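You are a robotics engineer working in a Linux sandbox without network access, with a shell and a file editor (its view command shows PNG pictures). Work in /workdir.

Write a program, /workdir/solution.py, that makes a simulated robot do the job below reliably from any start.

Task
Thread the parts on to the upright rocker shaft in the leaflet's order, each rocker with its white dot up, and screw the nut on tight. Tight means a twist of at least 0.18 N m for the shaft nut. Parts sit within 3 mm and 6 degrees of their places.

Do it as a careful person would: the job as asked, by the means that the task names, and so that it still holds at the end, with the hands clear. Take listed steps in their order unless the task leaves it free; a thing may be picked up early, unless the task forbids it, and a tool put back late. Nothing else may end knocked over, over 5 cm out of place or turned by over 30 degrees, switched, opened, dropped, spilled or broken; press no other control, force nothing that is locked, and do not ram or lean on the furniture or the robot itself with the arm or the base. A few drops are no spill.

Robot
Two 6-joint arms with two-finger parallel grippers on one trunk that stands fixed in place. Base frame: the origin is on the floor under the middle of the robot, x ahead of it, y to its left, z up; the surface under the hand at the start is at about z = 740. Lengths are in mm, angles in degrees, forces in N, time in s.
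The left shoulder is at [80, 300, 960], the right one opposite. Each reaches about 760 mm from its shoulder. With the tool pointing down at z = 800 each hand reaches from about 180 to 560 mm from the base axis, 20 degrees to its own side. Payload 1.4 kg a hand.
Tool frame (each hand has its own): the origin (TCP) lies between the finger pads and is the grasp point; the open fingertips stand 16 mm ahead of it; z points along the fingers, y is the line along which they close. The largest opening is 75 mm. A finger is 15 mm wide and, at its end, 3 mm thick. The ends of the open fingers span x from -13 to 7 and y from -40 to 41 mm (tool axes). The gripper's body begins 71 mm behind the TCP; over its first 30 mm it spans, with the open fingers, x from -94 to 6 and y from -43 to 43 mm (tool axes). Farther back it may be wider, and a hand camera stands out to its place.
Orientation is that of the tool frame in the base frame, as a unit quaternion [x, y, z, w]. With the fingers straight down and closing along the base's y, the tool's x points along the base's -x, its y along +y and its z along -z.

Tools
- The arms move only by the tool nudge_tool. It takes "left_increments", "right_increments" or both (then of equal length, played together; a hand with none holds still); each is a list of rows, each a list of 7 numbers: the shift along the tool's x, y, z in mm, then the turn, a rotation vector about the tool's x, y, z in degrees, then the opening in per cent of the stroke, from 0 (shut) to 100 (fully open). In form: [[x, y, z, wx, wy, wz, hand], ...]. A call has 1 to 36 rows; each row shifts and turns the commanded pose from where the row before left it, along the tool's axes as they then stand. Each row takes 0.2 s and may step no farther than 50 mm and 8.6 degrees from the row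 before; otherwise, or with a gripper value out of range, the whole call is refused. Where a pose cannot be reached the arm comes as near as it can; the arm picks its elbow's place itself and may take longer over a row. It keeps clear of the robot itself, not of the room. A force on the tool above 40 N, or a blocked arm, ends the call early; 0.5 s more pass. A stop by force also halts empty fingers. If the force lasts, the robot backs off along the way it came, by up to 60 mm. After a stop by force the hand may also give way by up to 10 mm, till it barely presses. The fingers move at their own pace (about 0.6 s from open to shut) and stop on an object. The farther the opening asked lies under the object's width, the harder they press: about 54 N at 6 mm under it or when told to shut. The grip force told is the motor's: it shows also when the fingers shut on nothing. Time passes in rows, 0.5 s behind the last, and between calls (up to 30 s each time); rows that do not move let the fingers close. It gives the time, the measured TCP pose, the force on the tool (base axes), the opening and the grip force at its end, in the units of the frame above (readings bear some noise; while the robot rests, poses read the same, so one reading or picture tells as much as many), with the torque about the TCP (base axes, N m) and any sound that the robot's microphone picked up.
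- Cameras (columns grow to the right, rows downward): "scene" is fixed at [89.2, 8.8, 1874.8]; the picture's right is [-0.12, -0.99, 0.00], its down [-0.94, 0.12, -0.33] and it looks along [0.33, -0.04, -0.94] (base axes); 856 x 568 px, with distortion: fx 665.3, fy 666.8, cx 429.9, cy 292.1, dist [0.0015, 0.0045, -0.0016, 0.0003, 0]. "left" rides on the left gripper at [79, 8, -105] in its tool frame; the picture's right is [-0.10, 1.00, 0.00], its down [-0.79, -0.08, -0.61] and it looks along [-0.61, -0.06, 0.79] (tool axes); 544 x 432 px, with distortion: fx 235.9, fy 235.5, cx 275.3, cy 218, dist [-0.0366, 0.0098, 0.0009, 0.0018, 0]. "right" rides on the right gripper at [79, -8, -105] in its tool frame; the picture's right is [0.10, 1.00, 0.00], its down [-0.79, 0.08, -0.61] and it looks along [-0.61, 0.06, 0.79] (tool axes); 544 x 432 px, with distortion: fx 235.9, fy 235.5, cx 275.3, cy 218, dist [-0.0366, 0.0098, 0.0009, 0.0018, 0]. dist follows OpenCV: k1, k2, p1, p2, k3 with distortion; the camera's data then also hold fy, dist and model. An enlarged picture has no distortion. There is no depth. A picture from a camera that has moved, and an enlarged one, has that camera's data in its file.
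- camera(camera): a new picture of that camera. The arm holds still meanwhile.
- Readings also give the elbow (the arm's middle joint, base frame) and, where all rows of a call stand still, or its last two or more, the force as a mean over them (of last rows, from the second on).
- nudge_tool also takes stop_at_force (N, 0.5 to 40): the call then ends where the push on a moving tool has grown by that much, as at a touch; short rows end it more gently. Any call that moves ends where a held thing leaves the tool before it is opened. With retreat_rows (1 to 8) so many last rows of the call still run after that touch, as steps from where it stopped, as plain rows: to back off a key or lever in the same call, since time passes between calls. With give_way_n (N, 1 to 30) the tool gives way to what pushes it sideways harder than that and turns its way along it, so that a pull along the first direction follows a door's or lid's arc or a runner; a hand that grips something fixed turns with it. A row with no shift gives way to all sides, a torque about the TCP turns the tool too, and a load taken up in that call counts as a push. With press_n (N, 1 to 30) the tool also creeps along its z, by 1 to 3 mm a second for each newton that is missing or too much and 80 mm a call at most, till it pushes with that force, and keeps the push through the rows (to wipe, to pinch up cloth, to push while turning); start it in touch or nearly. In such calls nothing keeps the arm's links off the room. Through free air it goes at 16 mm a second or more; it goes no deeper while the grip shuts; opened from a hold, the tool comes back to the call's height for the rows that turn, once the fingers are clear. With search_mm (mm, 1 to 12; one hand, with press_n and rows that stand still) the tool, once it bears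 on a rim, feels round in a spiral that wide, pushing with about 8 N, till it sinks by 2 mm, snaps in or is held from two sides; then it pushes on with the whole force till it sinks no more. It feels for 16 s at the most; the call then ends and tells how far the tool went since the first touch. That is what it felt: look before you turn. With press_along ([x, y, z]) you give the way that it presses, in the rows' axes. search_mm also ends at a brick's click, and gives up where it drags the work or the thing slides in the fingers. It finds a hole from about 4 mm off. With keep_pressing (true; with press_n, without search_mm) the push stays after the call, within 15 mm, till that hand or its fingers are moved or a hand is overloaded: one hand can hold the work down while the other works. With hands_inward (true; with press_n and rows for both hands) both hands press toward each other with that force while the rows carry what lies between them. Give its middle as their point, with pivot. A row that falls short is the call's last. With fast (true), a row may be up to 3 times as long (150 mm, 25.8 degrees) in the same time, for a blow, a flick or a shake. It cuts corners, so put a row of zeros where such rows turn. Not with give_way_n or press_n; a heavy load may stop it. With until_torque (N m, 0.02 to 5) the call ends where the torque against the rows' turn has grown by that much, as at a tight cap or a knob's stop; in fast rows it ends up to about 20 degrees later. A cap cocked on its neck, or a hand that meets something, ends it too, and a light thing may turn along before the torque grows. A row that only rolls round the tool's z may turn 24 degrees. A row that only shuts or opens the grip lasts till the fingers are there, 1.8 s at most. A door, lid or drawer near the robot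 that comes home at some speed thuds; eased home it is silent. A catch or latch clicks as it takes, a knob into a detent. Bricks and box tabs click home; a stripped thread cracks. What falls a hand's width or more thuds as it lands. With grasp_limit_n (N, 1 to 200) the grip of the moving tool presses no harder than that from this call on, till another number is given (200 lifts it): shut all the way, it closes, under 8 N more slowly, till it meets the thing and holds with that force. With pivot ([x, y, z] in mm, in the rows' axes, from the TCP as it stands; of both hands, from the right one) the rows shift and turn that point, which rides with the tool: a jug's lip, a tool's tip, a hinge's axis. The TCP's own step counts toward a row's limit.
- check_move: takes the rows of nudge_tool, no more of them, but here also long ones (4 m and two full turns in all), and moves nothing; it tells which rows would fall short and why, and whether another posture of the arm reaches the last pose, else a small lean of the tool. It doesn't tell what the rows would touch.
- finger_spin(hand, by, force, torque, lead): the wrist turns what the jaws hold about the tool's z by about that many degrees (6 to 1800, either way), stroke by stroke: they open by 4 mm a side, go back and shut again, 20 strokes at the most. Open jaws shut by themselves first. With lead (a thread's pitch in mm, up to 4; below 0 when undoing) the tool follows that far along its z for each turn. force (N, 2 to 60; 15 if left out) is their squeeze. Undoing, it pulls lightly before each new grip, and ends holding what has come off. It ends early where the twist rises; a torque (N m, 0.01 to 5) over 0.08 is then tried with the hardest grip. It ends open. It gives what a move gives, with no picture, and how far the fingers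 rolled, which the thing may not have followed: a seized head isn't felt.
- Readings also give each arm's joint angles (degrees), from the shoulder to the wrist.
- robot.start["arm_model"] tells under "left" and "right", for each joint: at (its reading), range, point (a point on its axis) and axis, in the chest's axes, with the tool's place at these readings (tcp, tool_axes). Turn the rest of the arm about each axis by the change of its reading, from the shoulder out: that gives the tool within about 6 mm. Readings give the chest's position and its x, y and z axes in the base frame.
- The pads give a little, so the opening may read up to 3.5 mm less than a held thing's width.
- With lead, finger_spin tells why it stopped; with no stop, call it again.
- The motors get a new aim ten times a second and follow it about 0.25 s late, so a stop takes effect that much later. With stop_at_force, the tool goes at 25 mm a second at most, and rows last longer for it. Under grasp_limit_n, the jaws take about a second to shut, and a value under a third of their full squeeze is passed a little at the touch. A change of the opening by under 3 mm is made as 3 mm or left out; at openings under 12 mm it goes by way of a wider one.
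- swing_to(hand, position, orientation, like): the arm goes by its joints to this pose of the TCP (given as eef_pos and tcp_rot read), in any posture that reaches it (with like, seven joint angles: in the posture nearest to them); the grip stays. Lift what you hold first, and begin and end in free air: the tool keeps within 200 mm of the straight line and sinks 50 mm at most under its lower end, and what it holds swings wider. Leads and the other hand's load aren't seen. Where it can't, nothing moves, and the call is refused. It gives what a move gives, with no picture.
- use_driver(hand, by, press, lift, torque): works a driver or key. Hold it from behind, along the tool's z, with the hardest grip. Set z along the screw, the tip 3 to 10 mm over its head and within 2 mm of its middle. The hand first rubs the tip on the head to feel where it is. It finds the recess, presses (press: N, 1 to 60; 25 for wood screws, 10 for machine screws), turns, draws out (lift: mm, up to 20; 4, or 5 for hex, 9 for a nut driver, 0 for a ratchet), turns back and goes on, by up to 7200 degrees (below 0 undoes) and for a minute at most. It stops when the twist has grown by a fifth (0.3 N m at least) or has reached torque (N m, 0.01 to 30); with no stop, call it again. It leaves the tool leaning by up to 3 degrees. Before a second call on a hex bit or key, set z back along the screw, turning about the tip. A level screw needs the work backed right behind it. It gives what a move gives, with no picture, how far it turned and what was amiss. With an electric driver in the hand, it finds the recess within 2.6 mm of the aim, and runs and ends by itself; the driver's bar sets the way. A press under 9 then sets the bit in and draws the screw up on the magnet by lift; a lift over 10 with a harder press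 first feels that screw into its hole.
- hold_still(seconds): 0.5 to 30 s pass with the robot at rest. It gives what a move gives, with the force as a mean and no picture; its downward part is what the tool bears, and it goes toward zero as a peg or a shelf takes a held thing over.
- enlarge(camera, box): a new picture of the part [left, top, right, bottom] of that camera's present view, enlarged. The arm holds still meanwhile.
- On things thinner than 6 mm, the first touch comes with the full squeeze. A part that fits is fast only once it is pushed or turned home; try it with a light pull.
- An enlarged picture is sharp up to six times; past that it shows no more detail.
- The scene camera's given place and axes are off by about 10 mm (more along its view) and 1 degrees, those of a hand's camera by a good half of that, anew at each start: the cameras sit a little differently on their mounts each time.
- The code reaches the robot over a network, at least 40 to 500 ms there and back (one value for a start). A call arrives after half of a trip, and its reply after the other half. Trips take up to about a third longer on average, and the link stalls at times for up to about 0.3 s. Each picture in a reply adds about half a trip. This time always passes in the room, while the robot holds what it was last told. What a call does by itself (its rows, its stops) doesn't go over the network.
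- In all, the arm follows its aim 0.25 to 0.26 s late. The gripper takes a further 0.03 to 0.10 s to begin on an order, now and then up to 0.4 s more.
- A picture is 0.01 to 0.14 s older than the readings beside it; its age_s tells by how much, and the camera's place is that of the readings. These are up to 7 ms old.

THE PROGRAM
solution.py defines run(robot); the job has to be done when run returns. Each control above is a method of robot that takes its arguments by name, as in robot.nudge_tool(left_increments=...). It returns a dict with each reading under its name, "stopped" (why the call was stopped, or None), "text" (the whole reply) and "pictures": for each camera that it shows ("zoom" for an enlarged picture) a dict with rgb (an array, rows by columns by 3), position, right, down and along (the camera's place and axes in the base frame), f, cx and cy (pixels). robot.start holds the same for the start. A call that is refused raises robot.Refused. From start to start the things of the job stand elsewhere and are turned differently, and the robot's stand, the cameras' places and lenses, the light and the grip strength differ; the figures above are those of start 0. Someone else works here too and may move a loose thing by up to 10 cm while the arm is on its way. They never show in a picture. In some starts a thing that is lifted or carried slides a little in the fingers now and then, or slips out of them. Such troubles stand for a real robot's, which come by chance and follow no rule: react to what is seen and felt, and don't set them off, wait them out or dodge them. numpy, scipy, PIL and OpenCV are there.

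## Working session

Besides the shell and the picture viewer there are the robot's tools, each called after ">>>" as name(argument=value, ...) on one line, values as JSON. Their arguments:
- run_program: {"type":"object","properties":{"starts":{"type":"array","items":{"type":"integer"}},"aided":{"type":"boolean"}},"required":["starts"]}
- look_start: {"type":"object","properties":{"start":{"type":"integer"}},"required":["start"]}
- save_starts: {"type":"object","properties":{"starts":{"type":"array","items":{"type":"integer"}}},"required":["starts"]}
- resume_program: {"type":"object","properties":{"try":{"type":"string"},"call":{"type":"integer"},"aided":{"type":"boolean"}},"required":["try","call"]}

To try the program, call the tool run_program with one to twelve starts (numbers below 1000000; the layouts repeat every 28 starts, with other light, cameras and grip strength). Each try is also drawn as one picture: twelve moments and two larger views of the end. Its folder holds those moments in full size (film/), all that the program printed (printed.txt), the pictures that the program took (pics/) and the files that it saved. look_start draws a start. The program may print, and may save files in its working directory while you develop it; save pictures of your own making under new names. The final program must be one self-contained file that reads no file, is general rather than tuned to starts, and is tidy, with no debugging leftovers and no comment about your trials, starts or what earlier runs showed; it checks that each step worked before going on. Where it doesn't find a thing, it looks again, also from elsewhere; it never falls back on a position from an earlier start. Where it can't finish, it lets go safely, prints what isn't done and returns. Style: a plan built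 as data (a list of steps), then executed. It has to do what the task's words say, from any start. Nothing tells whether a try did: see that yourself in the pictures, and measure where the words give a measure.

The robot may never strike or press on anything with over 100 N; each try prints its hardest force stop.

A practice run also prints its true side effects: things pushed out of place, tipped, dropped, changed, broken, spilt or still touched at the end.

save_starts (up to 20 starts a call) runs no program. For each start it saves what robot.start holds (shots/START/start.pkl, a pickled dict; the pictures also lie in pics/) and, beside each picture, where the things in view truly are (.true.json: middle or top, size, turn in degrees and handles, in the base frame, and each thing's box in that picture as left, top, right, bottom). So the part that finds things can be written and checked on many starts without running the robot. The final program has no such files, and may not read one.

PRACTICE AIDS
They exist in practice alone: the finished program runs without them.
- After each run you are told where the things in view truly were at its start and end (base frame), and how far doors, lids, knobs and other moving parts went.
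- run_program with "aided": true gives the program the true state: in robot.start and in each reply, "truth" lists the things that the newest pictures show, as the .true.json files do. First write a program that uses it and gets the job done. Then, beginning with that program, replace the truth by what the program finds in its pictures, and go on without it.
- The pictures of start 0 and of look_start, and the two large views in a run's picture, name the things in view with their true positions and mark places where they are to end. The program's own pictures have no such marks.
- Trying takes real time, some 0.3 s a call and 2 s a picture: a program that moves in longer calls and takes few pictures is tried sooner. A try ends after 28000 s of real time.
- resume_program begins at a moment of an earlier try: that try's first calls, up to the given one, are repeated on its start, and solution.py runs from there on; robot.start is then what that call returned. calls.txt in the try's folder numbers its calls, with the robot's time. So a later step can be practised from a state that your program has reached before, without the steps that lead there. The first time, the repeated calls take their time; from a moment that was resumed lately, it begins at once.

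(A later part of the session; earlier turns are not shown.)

View /workdir/view/a.png

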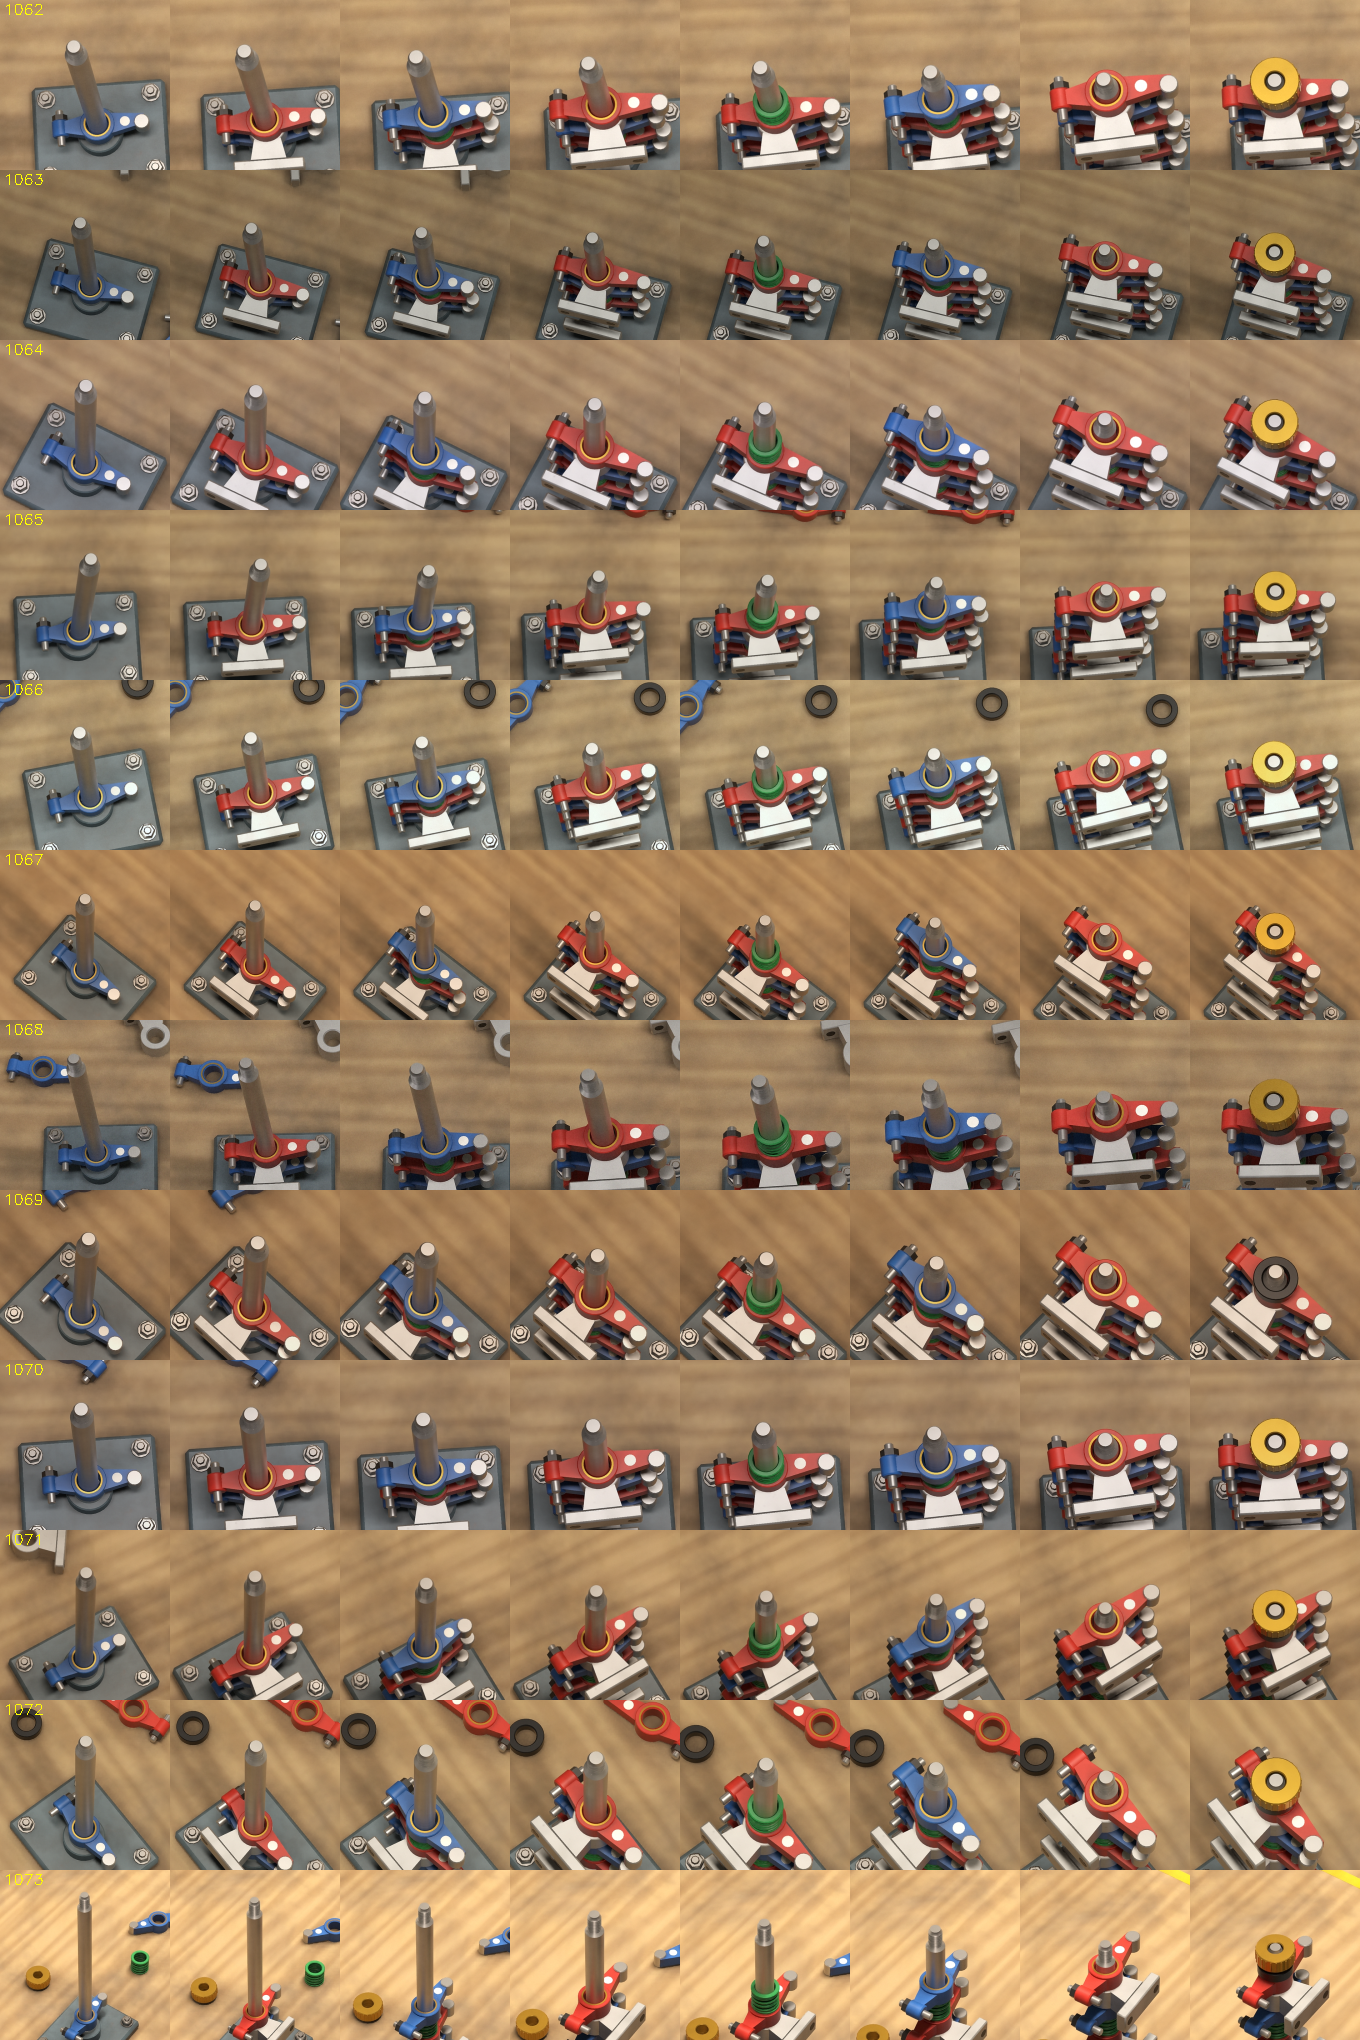

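View /workdir/runs/095_start1069/film.png

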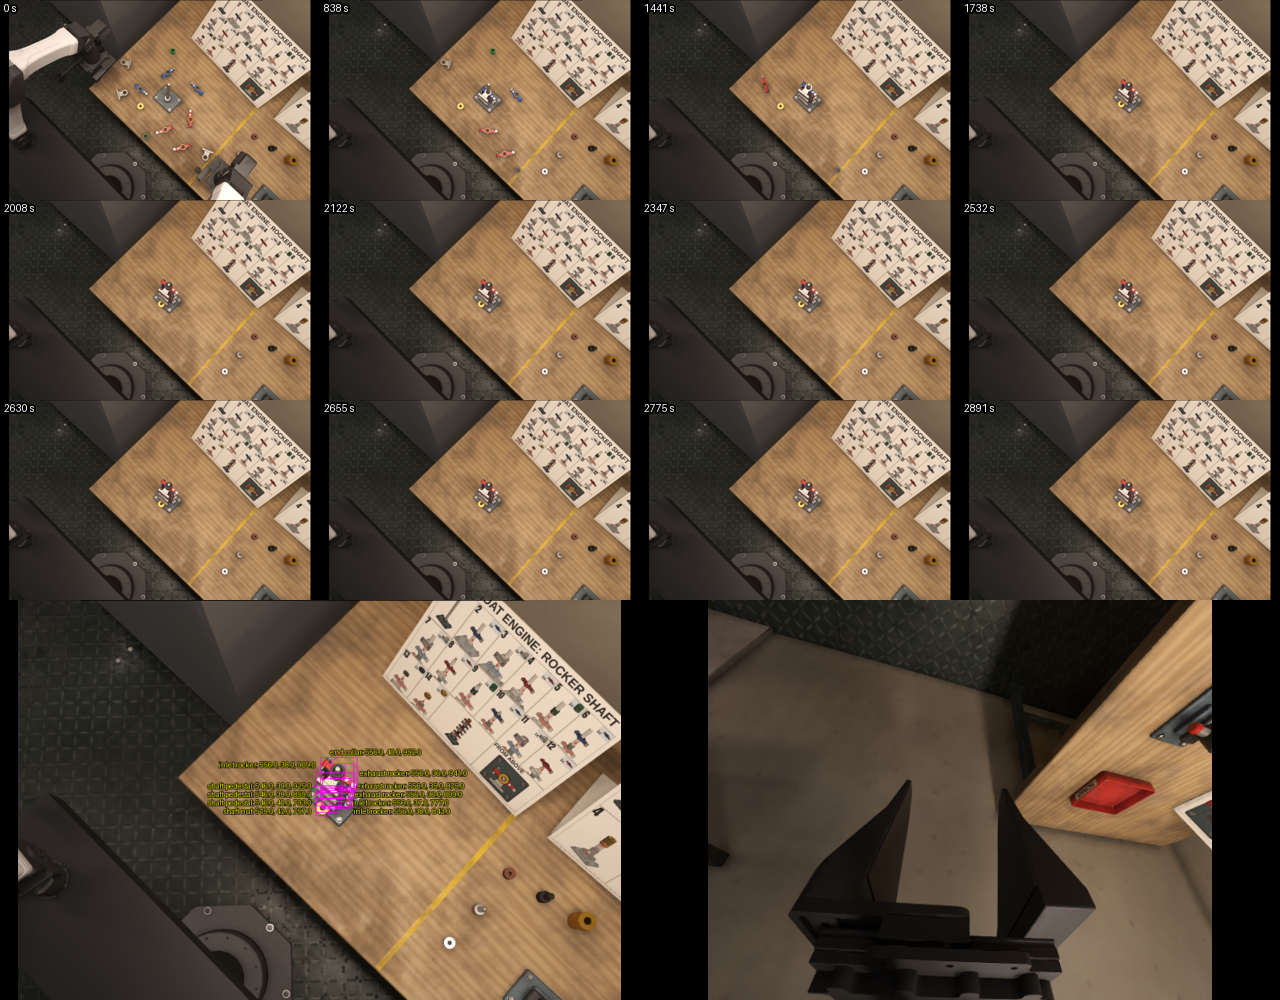

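```bash
cd /workdir && wc -c src/* && cat src/k_job.py | head -c 29000
```

```text
  2509 src/a_geom.py
  8338 src/b_shapes.py
  9834 src/c_fit.py
  2997 src/d_reach.py
  7294 src/e_room.py
 13887 src/f_arm.py
  4537 src/g_chart.py
  9265 src/h_kinds.py
 10357 src/i_bench.py
 13639 src/j_plan.py
 25232 src/k_job.py
107889 total


# ---------------------------------------------------------------- the job

PLATE_VIEWS = [(0, 170, 170, 10), (-40, 150, 230, 25), (40, 150, 230, 25), (0, 110, 245, 35)]
FULL, GUIDING, LIGHT, SLACK = 200, 15, 6, 2     # grips, N
LOOKOUTS = [(230, 5, 50, 0, 13, 0), (230, -40, 50, 0, 13, 0), (360, -35, 70, 0, 26, 0)]     # polar, of the left hand
OFF_SHAFT = 8     # a part in the hand that is farther aside than this cannot be round the shaft
PITCH, MOST_TURNS = 1.5, 9
SNUG, FIRM, TIGHT = 0.15, 0.24, 0.27      # N m, as read: the joints add about 0.05
WRINGS = (64, 54, 44, 59, 49, 39)     # degrees; all unlike, as the twist dips where the fingers slip over a knurl


def steps_between(start, end, pitch):
    return np.linspace(start, end, int(np.max(np.abs(np.subtract(end, start)) / pitch)) + 2)[1:]


class Job:
    def __init__(self, robot):
        self.arms = [Arm(robot, name) for name in SIDES]
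        self.robot, self.bench = robot, Bench(robot, self.arms)
        self.tried = []     # the holds that have been tried for the part that is due
        self.origin = None     # where the part in the hand lay on the bench
        self.twists = [0.0, 0.0]     # at the end of the last two strokes on the nut
        self.evictions = self.regrips = 0

    # -- getting ready

    def clear_view(self):
        for arm in self.arms:
            distance, bearing = to_polar(arm.side, arm.pose)[:2]
            arm.glide([(distance, bearing, 50, 0, 35, 0), folded(bearing), folded(arm.parking[1]), arm.parking])

    def park(self, arm):
        if not arm.is_parked:
            arm.travel(from_polar(arm.side, arm.parking)[0], self.bench.room())

    def look_around(self, notice):
        """Holds each hand's camera high over the bench, for what the scene camera does not show."""
        for arm in self.arms:
            arm.open_to(75)
            lookouts = np.multiply(LOOKOUTS, [1, arm.side, 1, 1, 1, 1])
            arm.glide([folded(arm.parking[1])])
            for lookout in lookouts:
                arm.glide([lookout])
                notice(arm)
            arm.glide([lookouts[1], folded(arm.parking[1]), arm.parking])

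    def find_shaft(self):
        bench = self.bench
        if not bench.find_plate([Chart(bench.overview())]):
            charts = []
            self.look_around(lambda arm: charts.append(Chart(arm.overview())))
            if not bench.find_plate(charts):
                raise Trouble("the plate with the shaft is not to be seen")
        bench.earlier = bench.look_at_shaft()
        bench.survey()

    def calibrate_arms(self):
        for arm in self.arms:
            self.calibrate(arm)
            self.park(arm)

    def calibrate(self, arm):
        """Looks at the plate and its shaft from several sides to learn how far the arm's readings are off."""
        plate, room = self.bench.plate, self.bench.room()
        corners = carry(plate, np.vstack([SLAB, ROD]))
        sightings = 0
        for slant, distance, height, lean in PLATE_VIEWS:
            heading = to_polar(arm.side, plate)[1] + slant
            places = [plate[:3, 3] + turn(UP * heading) @ [-distance - more, 0, height] for more in range(0, 200, 20)]
            views = hand_pose(places, heading, lean)
            views = views[ease(arm, views[:, None], room, 75) > 6]
            if len(views) and arm.route(views[0], room, 22) is not None:
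                arm.travel(views[0], room)
                if sightings < 2:
                    arm.calibrate_camera()
                sightings += arm.find(arm.view(corners, EXACT), FIXTURE, plate, EXACT, 0.45, (), 60) is not None
        if not sightings:
            raise Trouble(f"the {arm.name} hand's camera does not find the plate")

    def find_parts(self):
        """Where parts are missing, looks for them with the hands' cameras."""
        bench = self.bench
        if len(bench.parts + bench.threaded) <= len(ORDER):
            self.search_bench()

    def search_bench(self):
        bench = self.bench
        bench.strangers = []
        self.look_around(lambda arm: bench.note_lumps(bench.chart(arm.overview()), arm.close_up, sight=500))

    def make_room(self):
        """Gets parts that lie hard by the shaft into the open before the stack stands in the way."""
        while self.evictions < 6:
            self.evictions += 1
            self.bench.survey()
            choice = eviction(self.bench, self.arms)
            if choice is None:
                break
            getattr(self, choice.how)(choice)

    # -- on the bench

    @staticmethod
    def see_on_bench(arm, part, doubt):
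        """The pose of a loose part as it seems to an empty hand, made level about the point where it is taken."""
        kind, picture = part.kind, arm.view(part.corners, doubt)
        frame = arm.find(picture, kind.close_solids, part.frame, doubt, 0.42)
        if frame is None:
            fit = propped_up(picture, kind, part.frame)
            if fit is None:
                raise Trouble(f"the {kind.name} is not where it lay")
            frame = fit.frame
        place = carry(frame, kind.grip_height * UP) - kind.grip_height * UP
        return level(place, yaw_of(frame if kind.sides else part.frame))

    def come_down(self, choice, height, opening):
        """Brings the fingertips on to the axis of a loose part, looking at it twice on the way."""
        part, (arm, slant, lean, _) = choice.part, choice.hold
        kind, room = part.kind, self.bench.room_without(part)
        arm.open_to(WIDE, grasp_limit_n=FULL)
        arm.travel(hand_on(part.frame, height + HOVER, slant, lean), self.bench.room())
        self.bench.parts.remove(part)
        for above, doubt in ((16, spread(6, 6, 0.5, 0.3, 0.3, 3)), (0, spread(1, 1, 0.5, 0.3, 0.3, 1))):
            part.frame = self.see_on_bench(arm, part, doubt)
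            if bench_ease([choice.hold], part.frame, height, opening, room)[0] < -4:
                raise Trouble(f"the {kind.name} lies otherwise than it did")
            if arm.opening > opening + 5:
                arm.open_to(opening)
            arm.move([hand_on(part.frame, height + above, slant, lean)], 10.0)
        arm.settle(hand_on(part.frame, height, slant, lean), (2.0, 2.0, 1.5))

    def pick(self, choice):
        arm = choice.hold.arm
        self.come_down(choice, choice.part.kind.grip_height, WIDE)
        self.take_hold(arm, choice.part, FULL)
        self.origin = choice.part.frame
        arm.move([moved(arm.pose, HOVER * UP)], 12.0)
        self.check_load(arm)

    @staticmethod
    def take_hold(arm, part, force):
        kind, held = part.kind, inverse(arm.pose) @ part.frame
        held[1, 3] = -held[1, 2] * kind.grip_height
        arm.open_to(0, grasp_limit_n=force)
        if not kind.width - 5 < arm.opening < kind.width + 3:
            raise Trouble(f"the fingers have not got the {kind.name} by its hub")
        arm.load = Part(kind, held)

    @staticmethod
    def check_load(arm):
        if arm.opening < arm.load.kind.width - 8:
            raise Trouble(f"the {arm.load.kind.name} has left the fingers")

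    def see_load(self, arm, also=(), screens=()):
        """Measures how the part sits in the hand; gives the picture, which takes in some more points."""
        self.check_load(arm)
        kind, heading = arm.load.kind, yaw_of(arm.pose) + 180
        picture = arm.picture(np.vstack([carry(arm.pose, arm.load.corners), *also]), 10)
        expected = arm.load_pose
        expected = moved(expected, -arm.pose[:3, 1] * carry(arm.load.frame, kind.grip_height * UP)[1])
        screens = arm.hand_solids() + list(screens)

        def fitted(slip):
            doubt = turned_spread(heading, 2 * slip, 0.3, 2 * slip, 1, 5 * slip, 5 * slip)
            return locate(picture, kind.close_solids, expected, doubt, screens, 40 * slip)

        fit = fitted(1)
        if fit.quality < 0.5:
            fit = max(fit, fitted(3), key=lambda either: either.quality)
        if fit.quality < 0.3:
            raise Trouble(f"the {kind.name} is not to be made out in the hand")
        arm.load.frame = inverse(arm.pose) @ fit.frame
        return picture

    @staticmethod
    def bearing_at(arm, frame):
        """The pose of the hand that has its load in this pose."""
        return frame @ inverse(arm.load.frame)

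    def lay_down(self, arm, place):
        arm.travel(self.bearing_at(arm, moved(place, HOVER * UP)), self.bench.room())
        self.see_load(arm)
        arm.move([self.bearing_at(arm, moved(place, 6 * UP))], 12.0)
        arm.move([self.bearing_at(arm, moved(place, -1 * UP))], 3.0, free=False)
        self.let_go(arm, WIDE)
        arm.move([moved(arm.pose, HOVER * UP)], 12.0)

    def let_go(self, arm, opening):
        arm.load = self.origin = None
        arm.open_to(opening)

    def lay(self, choice):
        self.pick(choice)
        self.lay_down(choice.hold.arm, choice.goal)
        self.park(choice.hold.arm)

    def push(self, choice):
        """Slides a part with the shut fingers in its bore, along a way that is given in the part's frame."""
        part, (arm, slant, lean, _) = choice.part, choice.hold
        self.come_down(choice, choice.goal[0][2] + 2, 0)
        arm.move(grip_pose(carry(part.frame, choice.goal), yaw_of(part.frame) + slant, lean), 9.0, free=False)
        arm.move([moved(arm.pose, HOVER * UP)], 10.0)
        self.park(arm)

    def roll(self, choice):
        """Turns a fallen part over: the hand tips it on to an edge, and it rolls over that between slack fingers."""
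        self.pick(choice)
        arm, (tipping, rolling) = choice.hold.arm, rolling_ways(choice.part, choice.hold)
        arm.move(tipping, 10.0)
        self.origin = None
        arm.open_to(0, grasp_limit_n=SLACK)
        arm.move(rolling, 4.0, free=False)
        self.let_go(arm, choice.part.kind.width + 22)
        arm.move([backed_off(arm.pose), moved(backed_off(arm.pose), 25 * UP)], 10.0)
        self.park(arm)

    def seek(self, kind):
        """The loose parts of this kind; where none shows, it looks again, and then with the hands' cameras."""
        bench = self.bench
        bench.survey()
        if not bench.loose(kind):
            bench.survey(afresh=True)
        if not bench.loose(kind):
            self.search_bench()
        if not bench.loose(kind):
            raise Trouble(f"no {kind.name} is to be seen")
        return bench.loose(kind)

    def fetch(self, kind):
        """Gets a part of this kind into a hand, in a hold that can take it to its seat."""
        for _ in range(8):
            choice = choose(self.bench, self.arms, self.seek(kind), self.tried)
            self.tried.append(choice.hold)
            if choice.how == "take":
                self.pick(choice)
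                return choice.hold, choice.goal
            getattr(self, choice.how)(choice)
            self.tried.pop()
        raise Trouble(f"no good hold on a {kind.name} was found")

    # -- on the shaft

    def see_shaft(self, arm, height):
        """Measures the load and, about this height, the shaft; gives the place of the shaft's foot as it seems."""
        bench = self.bench
        centre = bench.on_shaft(height)
        below = [moved(centre, rise * UP)[:3, 3] for rise in (-45, 0)]
        picture = self.see_load(arm, below, placed(shaft(), bench.plate))
        solids = placed(shaft(bench.seat), bench.plate)
        if height < bench.seat + 40:
            solids += bench.stack[-1].solids if bench.stack else placed(plate(), bench.plate)
        solids = [(solid, inverse(centre) @ frame) for solid, frame in solids]
        screens = arm.hand_solids() + Part(arm.load.kind, arm.load_pose).solids
        frame = arm.find(picture, solids, centre, EXACT, 0.2, screens, 8)
        if frame is None:
            raise Trouble("the shaft is not to be made out")
        return frame[:3, 3] - height * UP

    def aim_at_tip(self, arm, heading, beyond):
        """Brings the load over the tip, or so far beyond it; gives its pose there, taken down to the shaft's foot."""
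        for height in (10, 4):
            foot = level(self.see_shaft(arm, TIP) + turn(UP * heading)[:, 0] * beyond, self.yaw_for(arm, heading))
            target = self.bearing_at(arm, moved(foot, (TIP + height) * UP))
            if arm.freedom(target[None])[0] < -4:
                raise Trouble(f"the {arm.load.kind.name} has turned in the fingers")
            arm.move([target], 6.0)
        arm.settle(target, (1.5, 1.5, 6))
        return foot

    def mount(self, arm, heading, height, slack):
        """Sets the load on the shaft at a height under the tip. Where it catches, it is aimed anew, and then a little
        nearer and farther, since the camera judges distance least well."""
        over_tip = level(self.bench.on_shaft(OVER_TIP)[:3, 3], self.yaw_for(arm, heading))
        arm.travel(self.bearing_at(arm, over_tip), self.bench.room())
        for beyond in (0, 0, -2, 2):
            foot = self.aim_at_tip(arm, heading, beyond)
            if self.sink(arm, foot, height, 2.5, slack):
                return foot
            arm.move([self.bearing_at(arm, moved(foot, OVER_TIP * UP))], 6.0)
        raise Trouble(f"the {arm.load.kind.name} does not go on to the shaft")

    @staticmethod
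    def yaw_for(arm, heading):
        """The yaw that the load has when it is level and the hand has this heading."""
        return heading + 90 - np.degrees(np.arctan2(arm.load.frame[1, 1], arm.load.frame[1, 0]))

    def sink(self, arm, foot, height, step, slack):
        """Takes the load down the shaft to a height; tells whether it has got there."""
        target = self.bearing_at(arm, moved(foot, height * UP))
        start = arm.pose[2, 3] - target[2, 3]
        arm.move([moved(target, rise * UP) for rise in steps_between(start, 0, step)], step + 3, free=False)
        if arm.miss(target)[2] < -slack:
            arm.move([moved(target, 0.8 * max(arm.miss(target)[2], -10) * UP)], step + 3, free=False)
        self.check_load(arm)
        if norm(arm.miss(target)[:2]) > OFF_SHAFT:
            raise Trouble(f"the {arm.load.kind.name} has gone beside the shaft")
        return arm.miss(target)[2] >= -slack

    def jiggle(self, arm, foot):
        """Works the load round in a small circle, under a light push, so that it finds the middle of the shaft."""
        under = self.bearing_at(arm, moved(foot, (arm.load_pose[2, 3] - TABLE - 8) * UP))
        arm.move([under] + [moved(under, aside) for aside in ring_points(6, 0, 3)[0]] + [under], 8.0, free=False)

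    def lower(self, arm, foot, height, step, slack):
        """Sinks the load to a height; where it jams, it is jiggled, or eased up and centred on the shaft anew."""
        for _ in range(3):
            if self.sink(arm, foot, height, step, slack):
                return
            self.jiggle(arm, foot)
            if self.sink(arm, foot, height, step, slack):
                return
            arm.move([moved(arm.pose, 4 * UP)], 4.0, free=False)
            foot = level(self.see_shaft(arm, arm.load_pose[2, 3] - TABLE), yaw_of(foot))
        raise Trouble(f"the {arm.load.kind.name} does not go down the shaft")

    def lean_back(self, arm, frame, lean):
        """Lets the load, which the shaft keeps level, turn between the fingers while the hand leans further."""
        start = self.bearing_at(arm, frame)
        centre = frame[:3, 3] + arm.load.kind.grip_height * UP
        angles = steps_between(0, to_polar(arm.side, start)[4] - lean, 3.0)
        poses = [swung(start, centre, start[:3, 1] * angle) for angle in angles]
        arm.open_to(0, grasp_limit_n=LIGHT)
        arm.move(poses, 7.0, free=False)
        arm.load.frame = inverse(poses[-1]) @ frame
        arm.open_to(0, grasp_limit_n=GUIDING)

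    def swing(self, arm, frame, angle):
        arm.move([self.bearing_at(arm, moved(frame, spin=UP * part)) for part in steps_between(0, angle, 5.0)],
                 12.0, free=False)

    def leave_seat(self, arm):
        self.let_go(arm, arm.load.kind.width + 14)
        arm.move(way_out(arm.pose), 10.0)
        self.park(arm)

    def thread(self, kind):
        bench = self.bench
        (arm, _, lean, _), course = self.fetch(kind)
        foot = self.mount(arm, course.first, TIP - 9, 5.0)
        middle = max(LEAN_HEIGHT, bench.seat + 3)
        for height in sorted({max(SHOULDER - 14, middle), middle}, reverse=True):
            self.lower(arm, foot, height, 4.0, 6.0)
        if course.lean != lean:
            self.lean_back(arm, moved(foot, middle * UP), course.lean)
        if kind.sides:
            self.swing(arm, moved(foot, middle * UP), wrap(bench.seat_yaw - yaw_of(foot)))
            foot = level(foot[:3, 3], bench.seat_yaw)
            for above, step in ((16, 10.0), (5, 4.0)):
                self.lower(arm, foot, min(middle, bench.seat + course.drop + above), step, 8.0)
                foot = level(self.see_shaft(arm, bench.seat), bench.seat_yaw)
        self.lower(arm, foot, bench.seat + course.drop + 0.5, 4.0, 6.0)
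        bench.newest = bench.seated(kind, bench.seat_yaw)
        self.leave_seat(arm)

    def is_threaded(self, kind):
        bench = self.bench
        bench.newest = bench.find_on_shaft(kind) or (bench.newest if bench.newest and bench.has_grown() else None)
        if bench.newest:
            self.tried, self.regrips = [], 0
        return bench.newest is not None

    def see_on_shaft(self, arm, part):
        """The pose of a part on the shaft, as it seems to an empty hand; after a poor fit it looks higher and lower."""
        screens = placed(shaft(), self.bench.plate)
        for play, least in ((1.5, 0.5), (5, 0.35)):
            doubt = spread(0.3, 0.3, play, 1, 1, 1)
            frame = arm.find(arm.view(part.corners, doubt), part.kind.solids, part.frame, doubt, least, screens)
            if frame is not None:
                return level(frame[:3, 3], yaw_of(part.frame))
        raise Trouble(f"the {part.kind.name} is not to be made out on the shaft")

    def amiss(self):
        """Whether the newest part is too far from its place; a little more passes once it has been put right."""
        bench, part, slack = self.bench, self.bench.newest, 0.5 * self.regrips
        askew = abs(wrap(yaw_of(part.frame) - bench.seat_yaw)) if part.kind.sides else 0
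        return askew > min(2.5, 5.5 - bench.lead) + slack or part.frame[2, 3] - TABLE - bench.seat > 3.5 + slack

    def put_right(self, kind):
        """Takes the newest part by its hub once more, if need be, to turn it to its place and push it home."""
        if not self.amiss():
            return
        bench, part = self.bench, self.bench.newest
        self.regrips += 1
        bench.survey()
        hold, angle = best_regrip(bench, self.arms, part, self.tried)
        arm, slant, lean, _ = hold
        self.tried.append(hold)
        arm.open_to(kind.width + 18, grasp_limit_n=FULL)
        arm.travel(backed_off(hand_on(part.frame, kind.grip_height, slant, lean)), bench.room())
        frame = self.see_on_shaft(arm, part)
        grip = hand_on(frame, kind.grip_height, slant, lean)
        arm.move([way_out(grip)[0], grip], 8.0)
        arm.settle(grip)
        self.take_hold(arm, Part(kind, frame), GUIDING)
        self.swing(arm, moved(frame, 2 * UP), angle)
        foot = moved(frame, (TABLE - part.frame[2, 3]) * UP, angle * UP)
        self.lower(arm, foot, bench.seat, 4.0, 6.0)
        self.leave_seat(arm)
        self.tried = []

    def is_in_place(self, kind):
        bench = self.bench
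        if self.regrips:
            bench.newest = bench.find_on_shaft(kind) or bench.newest
        if self.amiss():
            return False
        bench.stack_newest()
        return True

    # -- the nut

    def start_nut(self, kind):
        """Sets the nut on the tip and turns it into the thread."""
        (arm, *_), course = self.fetch(kind)
        foot = self.mount(arm, course.first, THREAD_START, 4.0)
        self.swing(arm, moved(foot, (THREAD_START - 1.5) * UP), -FIRST_TURN)
        self.leave_seat(arm)

    def tighten(self, kind):
        """Runs the nut down stroke by stroke until it is snug, and then turns it on until the twist is there.

        The last strokes are few and brisk, since the stack creeps round for as long as the nut drags on it.
        """
        bench, nut = self.bench, self.bench.newest
        hold, first, span = best_strokes(bench, self.arms, self.tried)
        arm, _, lean, _ = hold
        self.tried.append(hold)

        def around(angles, press=0.0):
            return grip_pose(nut.frame[:3, 3] + (kind.grip_height - press) * UP, first - angles, lean)

        def stroke(angle, pace, **options):
            arm.settle(around(0))
            self.take_hold(arm, nut, FULL)
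            twist = arm.wring(around(steps_between(0, angle, pace), 1.0), **options)
            self.let_go(arm, WIDE)
            angle = wrap(first + 180 - yaw_of(arm.pose))
            nut.frame[2, 3] = max(nut.frame[2, 3] - PITCH * angle / 360, TABLE + bench.seat - 2)
            arm.move(around(steps_between(angle, 0, 8.0)), 17.0)
            return twist

        arm.open_to(WIDE, grasp_limit_n=FULL)
        arm.travel(backed_off(around(0)), bench.room())
        nut.frame = self.see_on_shaft(arm, nut)
        arm.move([around(0)], 8.0)
        for number in range(int(MOST_TURNS * 360 / span)):
            if number % 4 == 0:
                nut.frame = self.see_on_shaft(arm, nut)
            if stroke(span, 8.0, until_torque=SNUG) >= SNUG:
                break
        for angle in np.multiply(WRINGS, min(span / max(WRINGS), 1)):
            self.twists = [self.twists[1], stroke(angle, 16.5, fast=True)]
            if self.has_twist():
                break
        arm.move([backed_off(arm.pose)], 10.0)
        self.park(arm)

    def has_twist(self):
        """Whether one reading shows the twist with much to spare, or two running with a little."""
        return self.twists[1] >= TIGHT or min(self.twists) >= FIRM

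    def is_tight(self, kind):
        bench = self.bench
        bench.newest = bench.find_on_shaft(kind) or bench.newest
        return self.has_twist() and bench.newest.frame[2, 3] < TABLE + bench.seat + 3

    # -- when a step fails

    def withdraw(self, arm):
        """Lets go of what a hand holds, back where it lay unless it is well down the shaft, and parks the hand."""
        bench = self.bench
        held = arm.load is not None and arm.opening > arm.load.kind.width - 8
        at_shaft = arm.pose[2, 3] > TABLE + SEAT and bench.away(arm.pose) < 30
        height = arm.load_pose[2, 3] - TABLE if held else 0
        well_down = held and bench.away(arm.load_pose) < OFF_SHAFT and height < max(bench.seat + 11, SHOULDER - 20)
        if held and self.origin is not None and not well_down:
            arm.move([moved(arm.pose, (max(OVER_TIP - height, 5) if at_shaft else 20) * UP)], 6.0)
            self.lay_down(arm, self.origin)
        else:
            self.let_go(arm, max(WIDE, arm.opening + 10) if arm.opening > 6 else 0)
            if at_shaft:
                arm.move(way_out(arm.pose), 10.0)
            elif arm.pose[2, 3] < TABLE + HOVER:
                arm.move([moved(arm.pose, HOVER * UP)], 10.0)
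        self.park(arm)

    def recover(self):
        """Gets the hands out of the way and looks at the bench anew, for things may have moved."""
        if self.bench.top is None:
            return
        for arm in self.arms:
            for _ in range(3):
                if arm.is_parked or self.attempt("withdraw", self.withdraw, arm):
                    break
        self.bench.survey(afresh=True)

    def attempt(self, name, act, *things):
        """Tells whether an act went through, and says why not."""
        try:
            act(*things)
            return True
        except (Trouble, ValueError, self.robot.Refused) as trouble:
            print(f"{name}: {trouble}")
            return False


Step = namedtuple("Step", "name act check things", defaults=(None, ()))
PLAN = [Step("clear the scene camera's view", Job.clear_view),
        Step("find the shaft", Job.find_shaft),
        Step("calibrate the arms", Job.calibrate_arms),
        Step("find the parts", Job.find_parts),
        Step("make room round the shaft", Job.make_room),
        *(step for kind in ORDER for step in (
            Step(f"thread on a {kind.name}", Job.thread, Job.is_threaded, [kind]),
            Step(f"set the {kind.name} in its place", Job.put_right, Job.is_in_place, [kind]))),
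        Step("start the nut on its thread", Job.start_nut, Job.is_threaded, [NUT]),
        Step("screw the nut on tight", Job.tighten, Job.is_tight, [NUT])]
TRIES = 12


def carry_out(job, step):
    for _ in range(TRIES):
        went_through = job.attempt(step.name, step.act, job, *step.things)
        if not went_through:
            job.recover()
        if step.check(job, *step.things) if step.check else went_through:
            return True
    return False


def run(robot):
    job = Job(robot)
    for number, step in enumerate(PLAN):
        if not carry_out(job, step):
            print("Not done:", ", ".join(step.name for step in PLAN[number:]))
            return
```

```bash
cd /workdir && cat src/k_job.py | tail -c +29001
```

```text
(no output)
```

```bash
cd /workdir && cat src/j_plan.py
```

```text
# ---------------------------------------------------------------- choosing holds

HOVER, BACK_OFF, WIDE, SPARE = 55.0, 55.0, 48.0, 15.0
OVER_TIP = TIP + 25
LEAN_HEIGHT = TIP - 55      # a part can go down so far before the hand has to lean clear of the shaft
LOW_LEAN, FIRST_TURN = 60, 50
Hold = namedtuple("Hold", "arm slant lean askew")
Course = namedtuple("Course", "merit first last lean drop")
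Choice = namedtuple("Choice", "merit how part hold goal")


def ease(arm, poses, room, opening):
    """For each row of poses the reach and the room that there is to spare; under zero it cannot be done."""
    spare = np.minimum(arm.freedom(poses.reshape(-1, 4, 4)).reshape(len(poses), -1).min(1), SPARE)
    able = spare > 0
    if able.any():
        gaps = room.clearance(arm.side, poses[able].reshape(-1, 4, 4), opening).reshape(able.sum(), -1).min(1)
        spare[able] = np.minimum(spare[able], 1.5 * gaps - 1.5)
    return spare


def backed_off(poses):
    return poses @ pose((0, 0, -BACK_OFF))


def way_out(frame):
    """The way of an open hand from the shaft: first up, for it trails too low to pass over what juts out."""
    return [moved(frame, 15 * UP), backed_off(frame)]


def holds_of(sides, arms, leans=range(5, 51, 5)):
    slants = [(side + off, abs(off)) for side in sides for off in range(-24, 25, 8)]
    return [Hold(arm, slant, lean, askew) for arm in arms for lean in leans
            for slant, askew in slants or [(slant, 0) for slant in range(0, 360, 15)]]


def freshness(hold, tried):
    """A weight that halves for each like hold that has been tried."""
    return 0.5 ** sum(hold.arm is other.arm and abs(hold.lean - other.lean) <= 5
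                      and abs(wrap(hold.slant - other.slant)) <= 15 for other in tried)


def hand_on(frame, height, slant, lean):
    """The pose of a hand with its fingertips at this height on a part's axis."""
    return grip_pose(frame[:3, 3] + height * UP, yaw_of(frame) + slant, lean)


def rolls(tumble, hold):
    """Whether a part can be rolled over with this hold after a tumble."""
    return tumble is not None and hold.slant in tumble.slants and hold.lean == tumble.lean


def rolling_ways(part, hold):
    """The poses of a hand that tips a fallen part up in the air and sets it down, and those that roll it over."""
    tumble, heading = part.kind.tumble, yaw_of(part.frame) + hold.slant
    ahead, up, leans = np.transpose(tumble.way)
    points = carry(level(part.frame[:3, 3], heading), np.c_[ahead, 0 * up, up])
    rolling = [swung(grip_pose(point, heading, lean), point, part.frame[:3, 0] * tumble.cant)
               for point, lean in zip(points, leans)]
    lifted = hand_on(part.frame, part.kind.grip_height + HOVER, hold.slant, hold.lean)
    changes = np.linspace(0, difference(moved(rolling[0], 25 * UP), lifted), 8)[1:]
    return [moved(lifted, change[:3], change[3:]) for change in changes] + rolling[:1], rolling[1:]


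def bench_ease(holds, frame, height, opening, room):
    """How well each hold can come down on a part that lies on the bench in this pose."""
    merits = np.zeros(len(holds))
    for arm in {hold.arm for hold in holds}:
        chosen = [number for number, hold in enumerate(holds) if hold.arm is arm]
        slants, leans, askew = np.array([holds[number][1:] for number in chosen], float).T
        poses = np.repeat(hand_on(frame, height, slants, leans)[:, None], 3, 1)
        poses[..., 2, 3] += [0, 20, HOVER]
        spare = ease(arm, poses, room, opening)
        sideways = wrap(yaw_of(frame) + slants - to_polar(arm.side, frame)[1])
        awkward = ((leans - 30) / 40) ** 2 + (askew / 40) ** 2 + (sideways / 250) ** 2
        merits[chosen] = np.minimum(spare, spare / (1 + awkward))
    return merits


def grip_ease(holds, part, room):
    """How well each hold can take a part from the bench and, where it is meant to, roll it over."""
    merits = bench_ease(holds, part.frame, part.kind.grip_height, WIDE, room)
    for number, hold in enumerate(holds):
        if rolls(part.kind.tumble, hold) and merits[number] > 0:
            way = np.vstack(rolling_ways(part, hold))
            merits[number] = min(merits[number], ease(hold.arm, way[None], room, WIDE)[0])
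    return merits


def suits_shaft(kind, hold):
    """Whether what juts out of the part stays clear of the fingers when they lean low."""
    return hold.askew <= (8 if kind is PEDESTAL else 16)


def best_course(bench, room, kind, hold):
    """The best headings and lean with which a hold takes a part over the tip and down to its seat."""
    if not suits_shaft(kind, hold):
        return Course(-1, 0, 0, 0, 0)
    on_top = kind in (COLLAR, NUT)
    arm, seat = hold.arm, max(bench.seat, LEAN_HEIGHT * on_top)
    bearing = to_polar(arm.side, bench.plate)[1]
    if kind.sides:
        last = bearing + wrap(bench.seat_yaw + hold.slant - bearing)
        headings = [(first, last) for first in np.linspace(last, bearing, 4)]
    else:
        headings = [(first, first - FIRST_TURN * (kind is NUT)) for first in bearing + np.arange(-45, 46, 15)]
    leans = [hold.lean] * (seat >= LEAN_HEIGHT) + [LOW_LEAN] * (not on_top)
    ways = [(*pair, lean, drop) for pair in headings for lean in leans for drop in ([0] if bench.stack else [0, 7, 14])]
    middle = max(LEAN_HEIGHT, seat + 3)
    stops = np.array([[(OVER_TIP, first, hold.lean), (middle, first, hold.lean), (middle, first, lean),
                       (middle, last, lean), (seat + drop, last, lean)] for first, last, lean, drop in ways])
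    poses = grip_pose(bench.plate[:3, 3] + (stops[..., :1] + kind.grip_height) * UP, stops[..., 1], stops[..., 2])
    merits = ease(arm, np.concatenate([poses, backed_off(poses[:, -1:])], 1), room, kind.width + 14)
    merits /= [1 + abs(first - last) / 400 + drop / 10 + (lean != leans[0]) for first, last, lean, drop in ways]
    return Course(merits.max(), *ways[merits.argmax()])


def best_regrip(bench, arms, part, tried):
    """The hold on a part on the shaft, and the turn with it, that bring the part nearest to its place."""
    kind, room = part.kind, bench.room_off_shaft()
    wanted = wrap(bench.seat_yaw - yaw_of(part.frame)) if kind.sides else 0
    turns = [wanted] + [share * way for share in (0.75, 0.5, 0.3) for way in (wanted, wanted - 360 * np.sign(wanted))
                        if abs(wanted) > 20]
    heights = np.array([part.frame[2, 3]] * 2 + [TABLE + bench.seat]) + kind.grip_height
    places = np.c_[np.tile(bench.plate[:2, 3], (3, 1)), heights]
    options = [(0.0, None, None)]
    for hold, angle in itertools.product(holds_of(kind.sides, arms, [LOW_LEAN]), turns):
        if suits_shaft(kind, hold):
            poses = grip_pose(places, yaw_of(part.frame) + hold.slant + angle * np.array([0, 0.5, 1]), hold.lean)
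            spare = ease(hold.arm, np.vstack([poses, backed_off(poses[::2])])[None], room, kind.width + 18)[0]
            merit = min(spare, 8) / (20 + abs(wrap(wanted - angle)) + hold.askew)
            options.append((merit * freshness(hold, tried), hold, angle))
    _, hold, angle = max(options, key=lambda option: option[0])
    if hold is None:
        raise Trouble(f"no hand can take the {kind.name} where it sits on the shaft")
    return hold, angle


def best_strokes(bench, arms, tried):
    """The hold, the first heading and the clockwise span with which the nut can be turned farthest."""
    room, options = bench.room_off_shaft(), []
    for arm, lean in itertools.product(arms, range(25, 51, 5)):
        headings = to_polar(arm.side, bench.plate)[1] - np.linspace(-60, 60, 17)
        poses = grip_pose(bench.on_shaft(THREAD_START + NUT.grip_height)[:3, 3], headings, lean)
        spare = ease(arm, np.stack([poses, backed_off(poses)], 1), room, WIDE)
        if (spare > 4).any():
            run, hold = largest(spare > 4), Hold(arm, 0, lean, 0)
            merit = run.sum() + spare[run].min() / 5 - lean / 20 + 4 * freshness(hold, tried)
            options.append((merit, hold, headings[run][0], np.ptp(headings[run])))
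    best = max((option for option in options if option[-1] >= 20), key=lambda option: option[0], default=None)
    if best is None:
        raise Trouble("no hand can turn the nut")
    return best[1:]


def best_pick(parts, picks, goals):
    """The merit, the part and the number of the hold that suits both the picking and what follows."""
    merits = np.minimum(picks, goals)
    merits *= 1 + 0.01 * (picks + goals) * (merits > 0)
    which, number = np.unravel_index(merits.argmax(), merits.shape)
    return merits.max(), parts[which], number


def relays(bench, parts, holds, picks, goals):
    """Choices that lay a part down in a clearing, once or twice, to take it from there with a better hold."""
    kind, room = parts[0].kind, bench.room(bench.parts + bench.finished)
    places = [level(place, yaw) for place in bench.clearings[:14] for yaw in range(0, 360, 30 if kind.sides else 90)]
    eases = np.array([grip_ease(holds, Part(kind, place), room) for place in places])
    for _ in range(2 if places else 0):
        onward = np.minimum(eases, goals).max(1, keepdims=True)
        worth = np.minimum(eases, onward) * (1 + 0.005 * np.maximum(eases + onward, 0))
        goals = worth.max(0)
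        merit, part, number = best_pick(parts, picks, goals)
        yield Choice(0.25 * merit, "lay", part, holds[number], places[worth[:, number].argmax()])
        goals = 0.25 * goals


def slides(bench, part, holds):
    """Choices that slide a part, with the fingertips in its bore, to where it is easier to take."""
    kind, room = part.kind, bench.room_without(part)
    hooks = holds_of((), {hold.arm for hold in holds}, (-20, 0, 30, 40, 50))
    at_start = bench_ease(hooks, part.frame, kind.height + 1, 0, room)
    before = max(grip_ease(holds, part, room).max(), 0)
    steadiness = 1 if kind.height < 0.8 * kind.width else 0.05     # a tall part may topple
    for shift in np.vstack([ring_points(length, 0, length / 2)[0] for length in (45, 90)]):
        frames = [moved(part.frame, share * shift) for share in np.linspace(0, 1, 12)]
        gaps = [room.gap(kind.balls_at(frame)) for frame in frames]
        if min(gaps) > min(gaps[0], 4) - 0.3 and room.inland(frames[-1]) > 40 and bench.away(frames[-1]) > 90:
            merits = np.min([at_start] + [bench_ease(hooks, f, kind.height + 1, 0, room) for f in frames[5::6]], 0)
            gain = grip_ease(holds, Part(kind, frames[-1]), room).max() - before
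            merit = min(merits.max(), max(gain, 0.1)) * (1 + 0.01 * gain) / (25 + 0.05 * norm(shift))
            way = np.linspace(0 * shift, shift @ part.frame[:3, :3], 12) + (kind.height - 1) * UP
            yield Choice(merit * steadiness, "push", part, hooks[merits.argmax()], way)


def best_courses(bench, kind, holds):
    room = bench.room_off_shaft()
    keys = [hold if kind.sides else hold._replace(slant=0) for hold in holds]
    courses = {key: best_course(bench, room, kind, key) for key in set(keys)}
    return [courses[key] for key in keys]


def pick_eases(bench, parts, holds):
    return np.array([grip_ease(holds, part, bench.room_without(part)) for part in parts])


def handlings(bench, arms, parts, tried):
    """Choices that take one of some like parts to the shaft or roll it over, or else lay or slide it elsewhere."""
    kind = parts[0].kind
    holds = holds_of(kind.sides, arms)
    if kind.tumble:
        holds += [Hold(arm, slant, kind.tumble.lean, 0) for arm in arms for slant in kind.tumble.slants]
        how, courses = "roll", [Course(SPARE * rolls(kind.tumble, hold), 0, 0, 0, 0) for hold in holds]
    else:
        how, courses = "take", best_courses(bench, kind, holds)
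    goals = np.array([course.merit for course in courses])
    picks = pick_eases(bench, parts, holds) * [freshness(hold, tried) for hold in holds]
    merit, part, number = best_pick(parts, picks, goals)
    choices = [Choice(merit, how, part, holds[number], courses[number])]
    if merit < 4:
        choices += relays(bench, parts, holds, picks, goals)
    if max(choice.merit for choice in choices) < 0.5:
        choices += [choice for part in parts for choice in slides(bench, part, holds)]
    return choices


def choose(bench, arms, parts, tried):
    """What to do next with one of these parts; those that lie the right way up come first."""
    for kind in KINDS:
        like = [part for part in parts if part.kind is kind]
        if like:
            best = max(handlings(bench, arms, like, tried), key=lambda choice: choice.merit)
            if best.merit > 0:
                return best
    raise Trouble(f"no hand can take a {parts[0].kind.name} from where it lies")


def eviction(bench, arms):
    """A choice that gets a part into the open which the stack would later make hard to take, or None."""
    flat = [part for part in bench.parts if part.kind.tumble is None or part.kind.tumble is FACE_DOWN]
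    for part in sorted(flat, key=lambda part: bench.away(part.frame)):
        holds = holds_of(part.kind.sides, arms)
        far = grip_ease(holds, part, bench.room([], with_shaft=False)).max()
        later = grip_ease(holds, part, bench.room(bench.finished)).max()
        if later < min(6, 0.7 * far) or bench.away(part.frame) < 70:
            picks = pick_eases(bench, [part], holds)
            goals = np.array([course.merit for course in best_courses(bench, part.kind, holds)])
            choices = [*relays(bench, [part], holds, picks, goals), *slides(bench, part, holds)]
            best = max(choices, key=lambda choice: choice.merit, default=None)
            if best and best.merit > 0:
                return best
    return None
```

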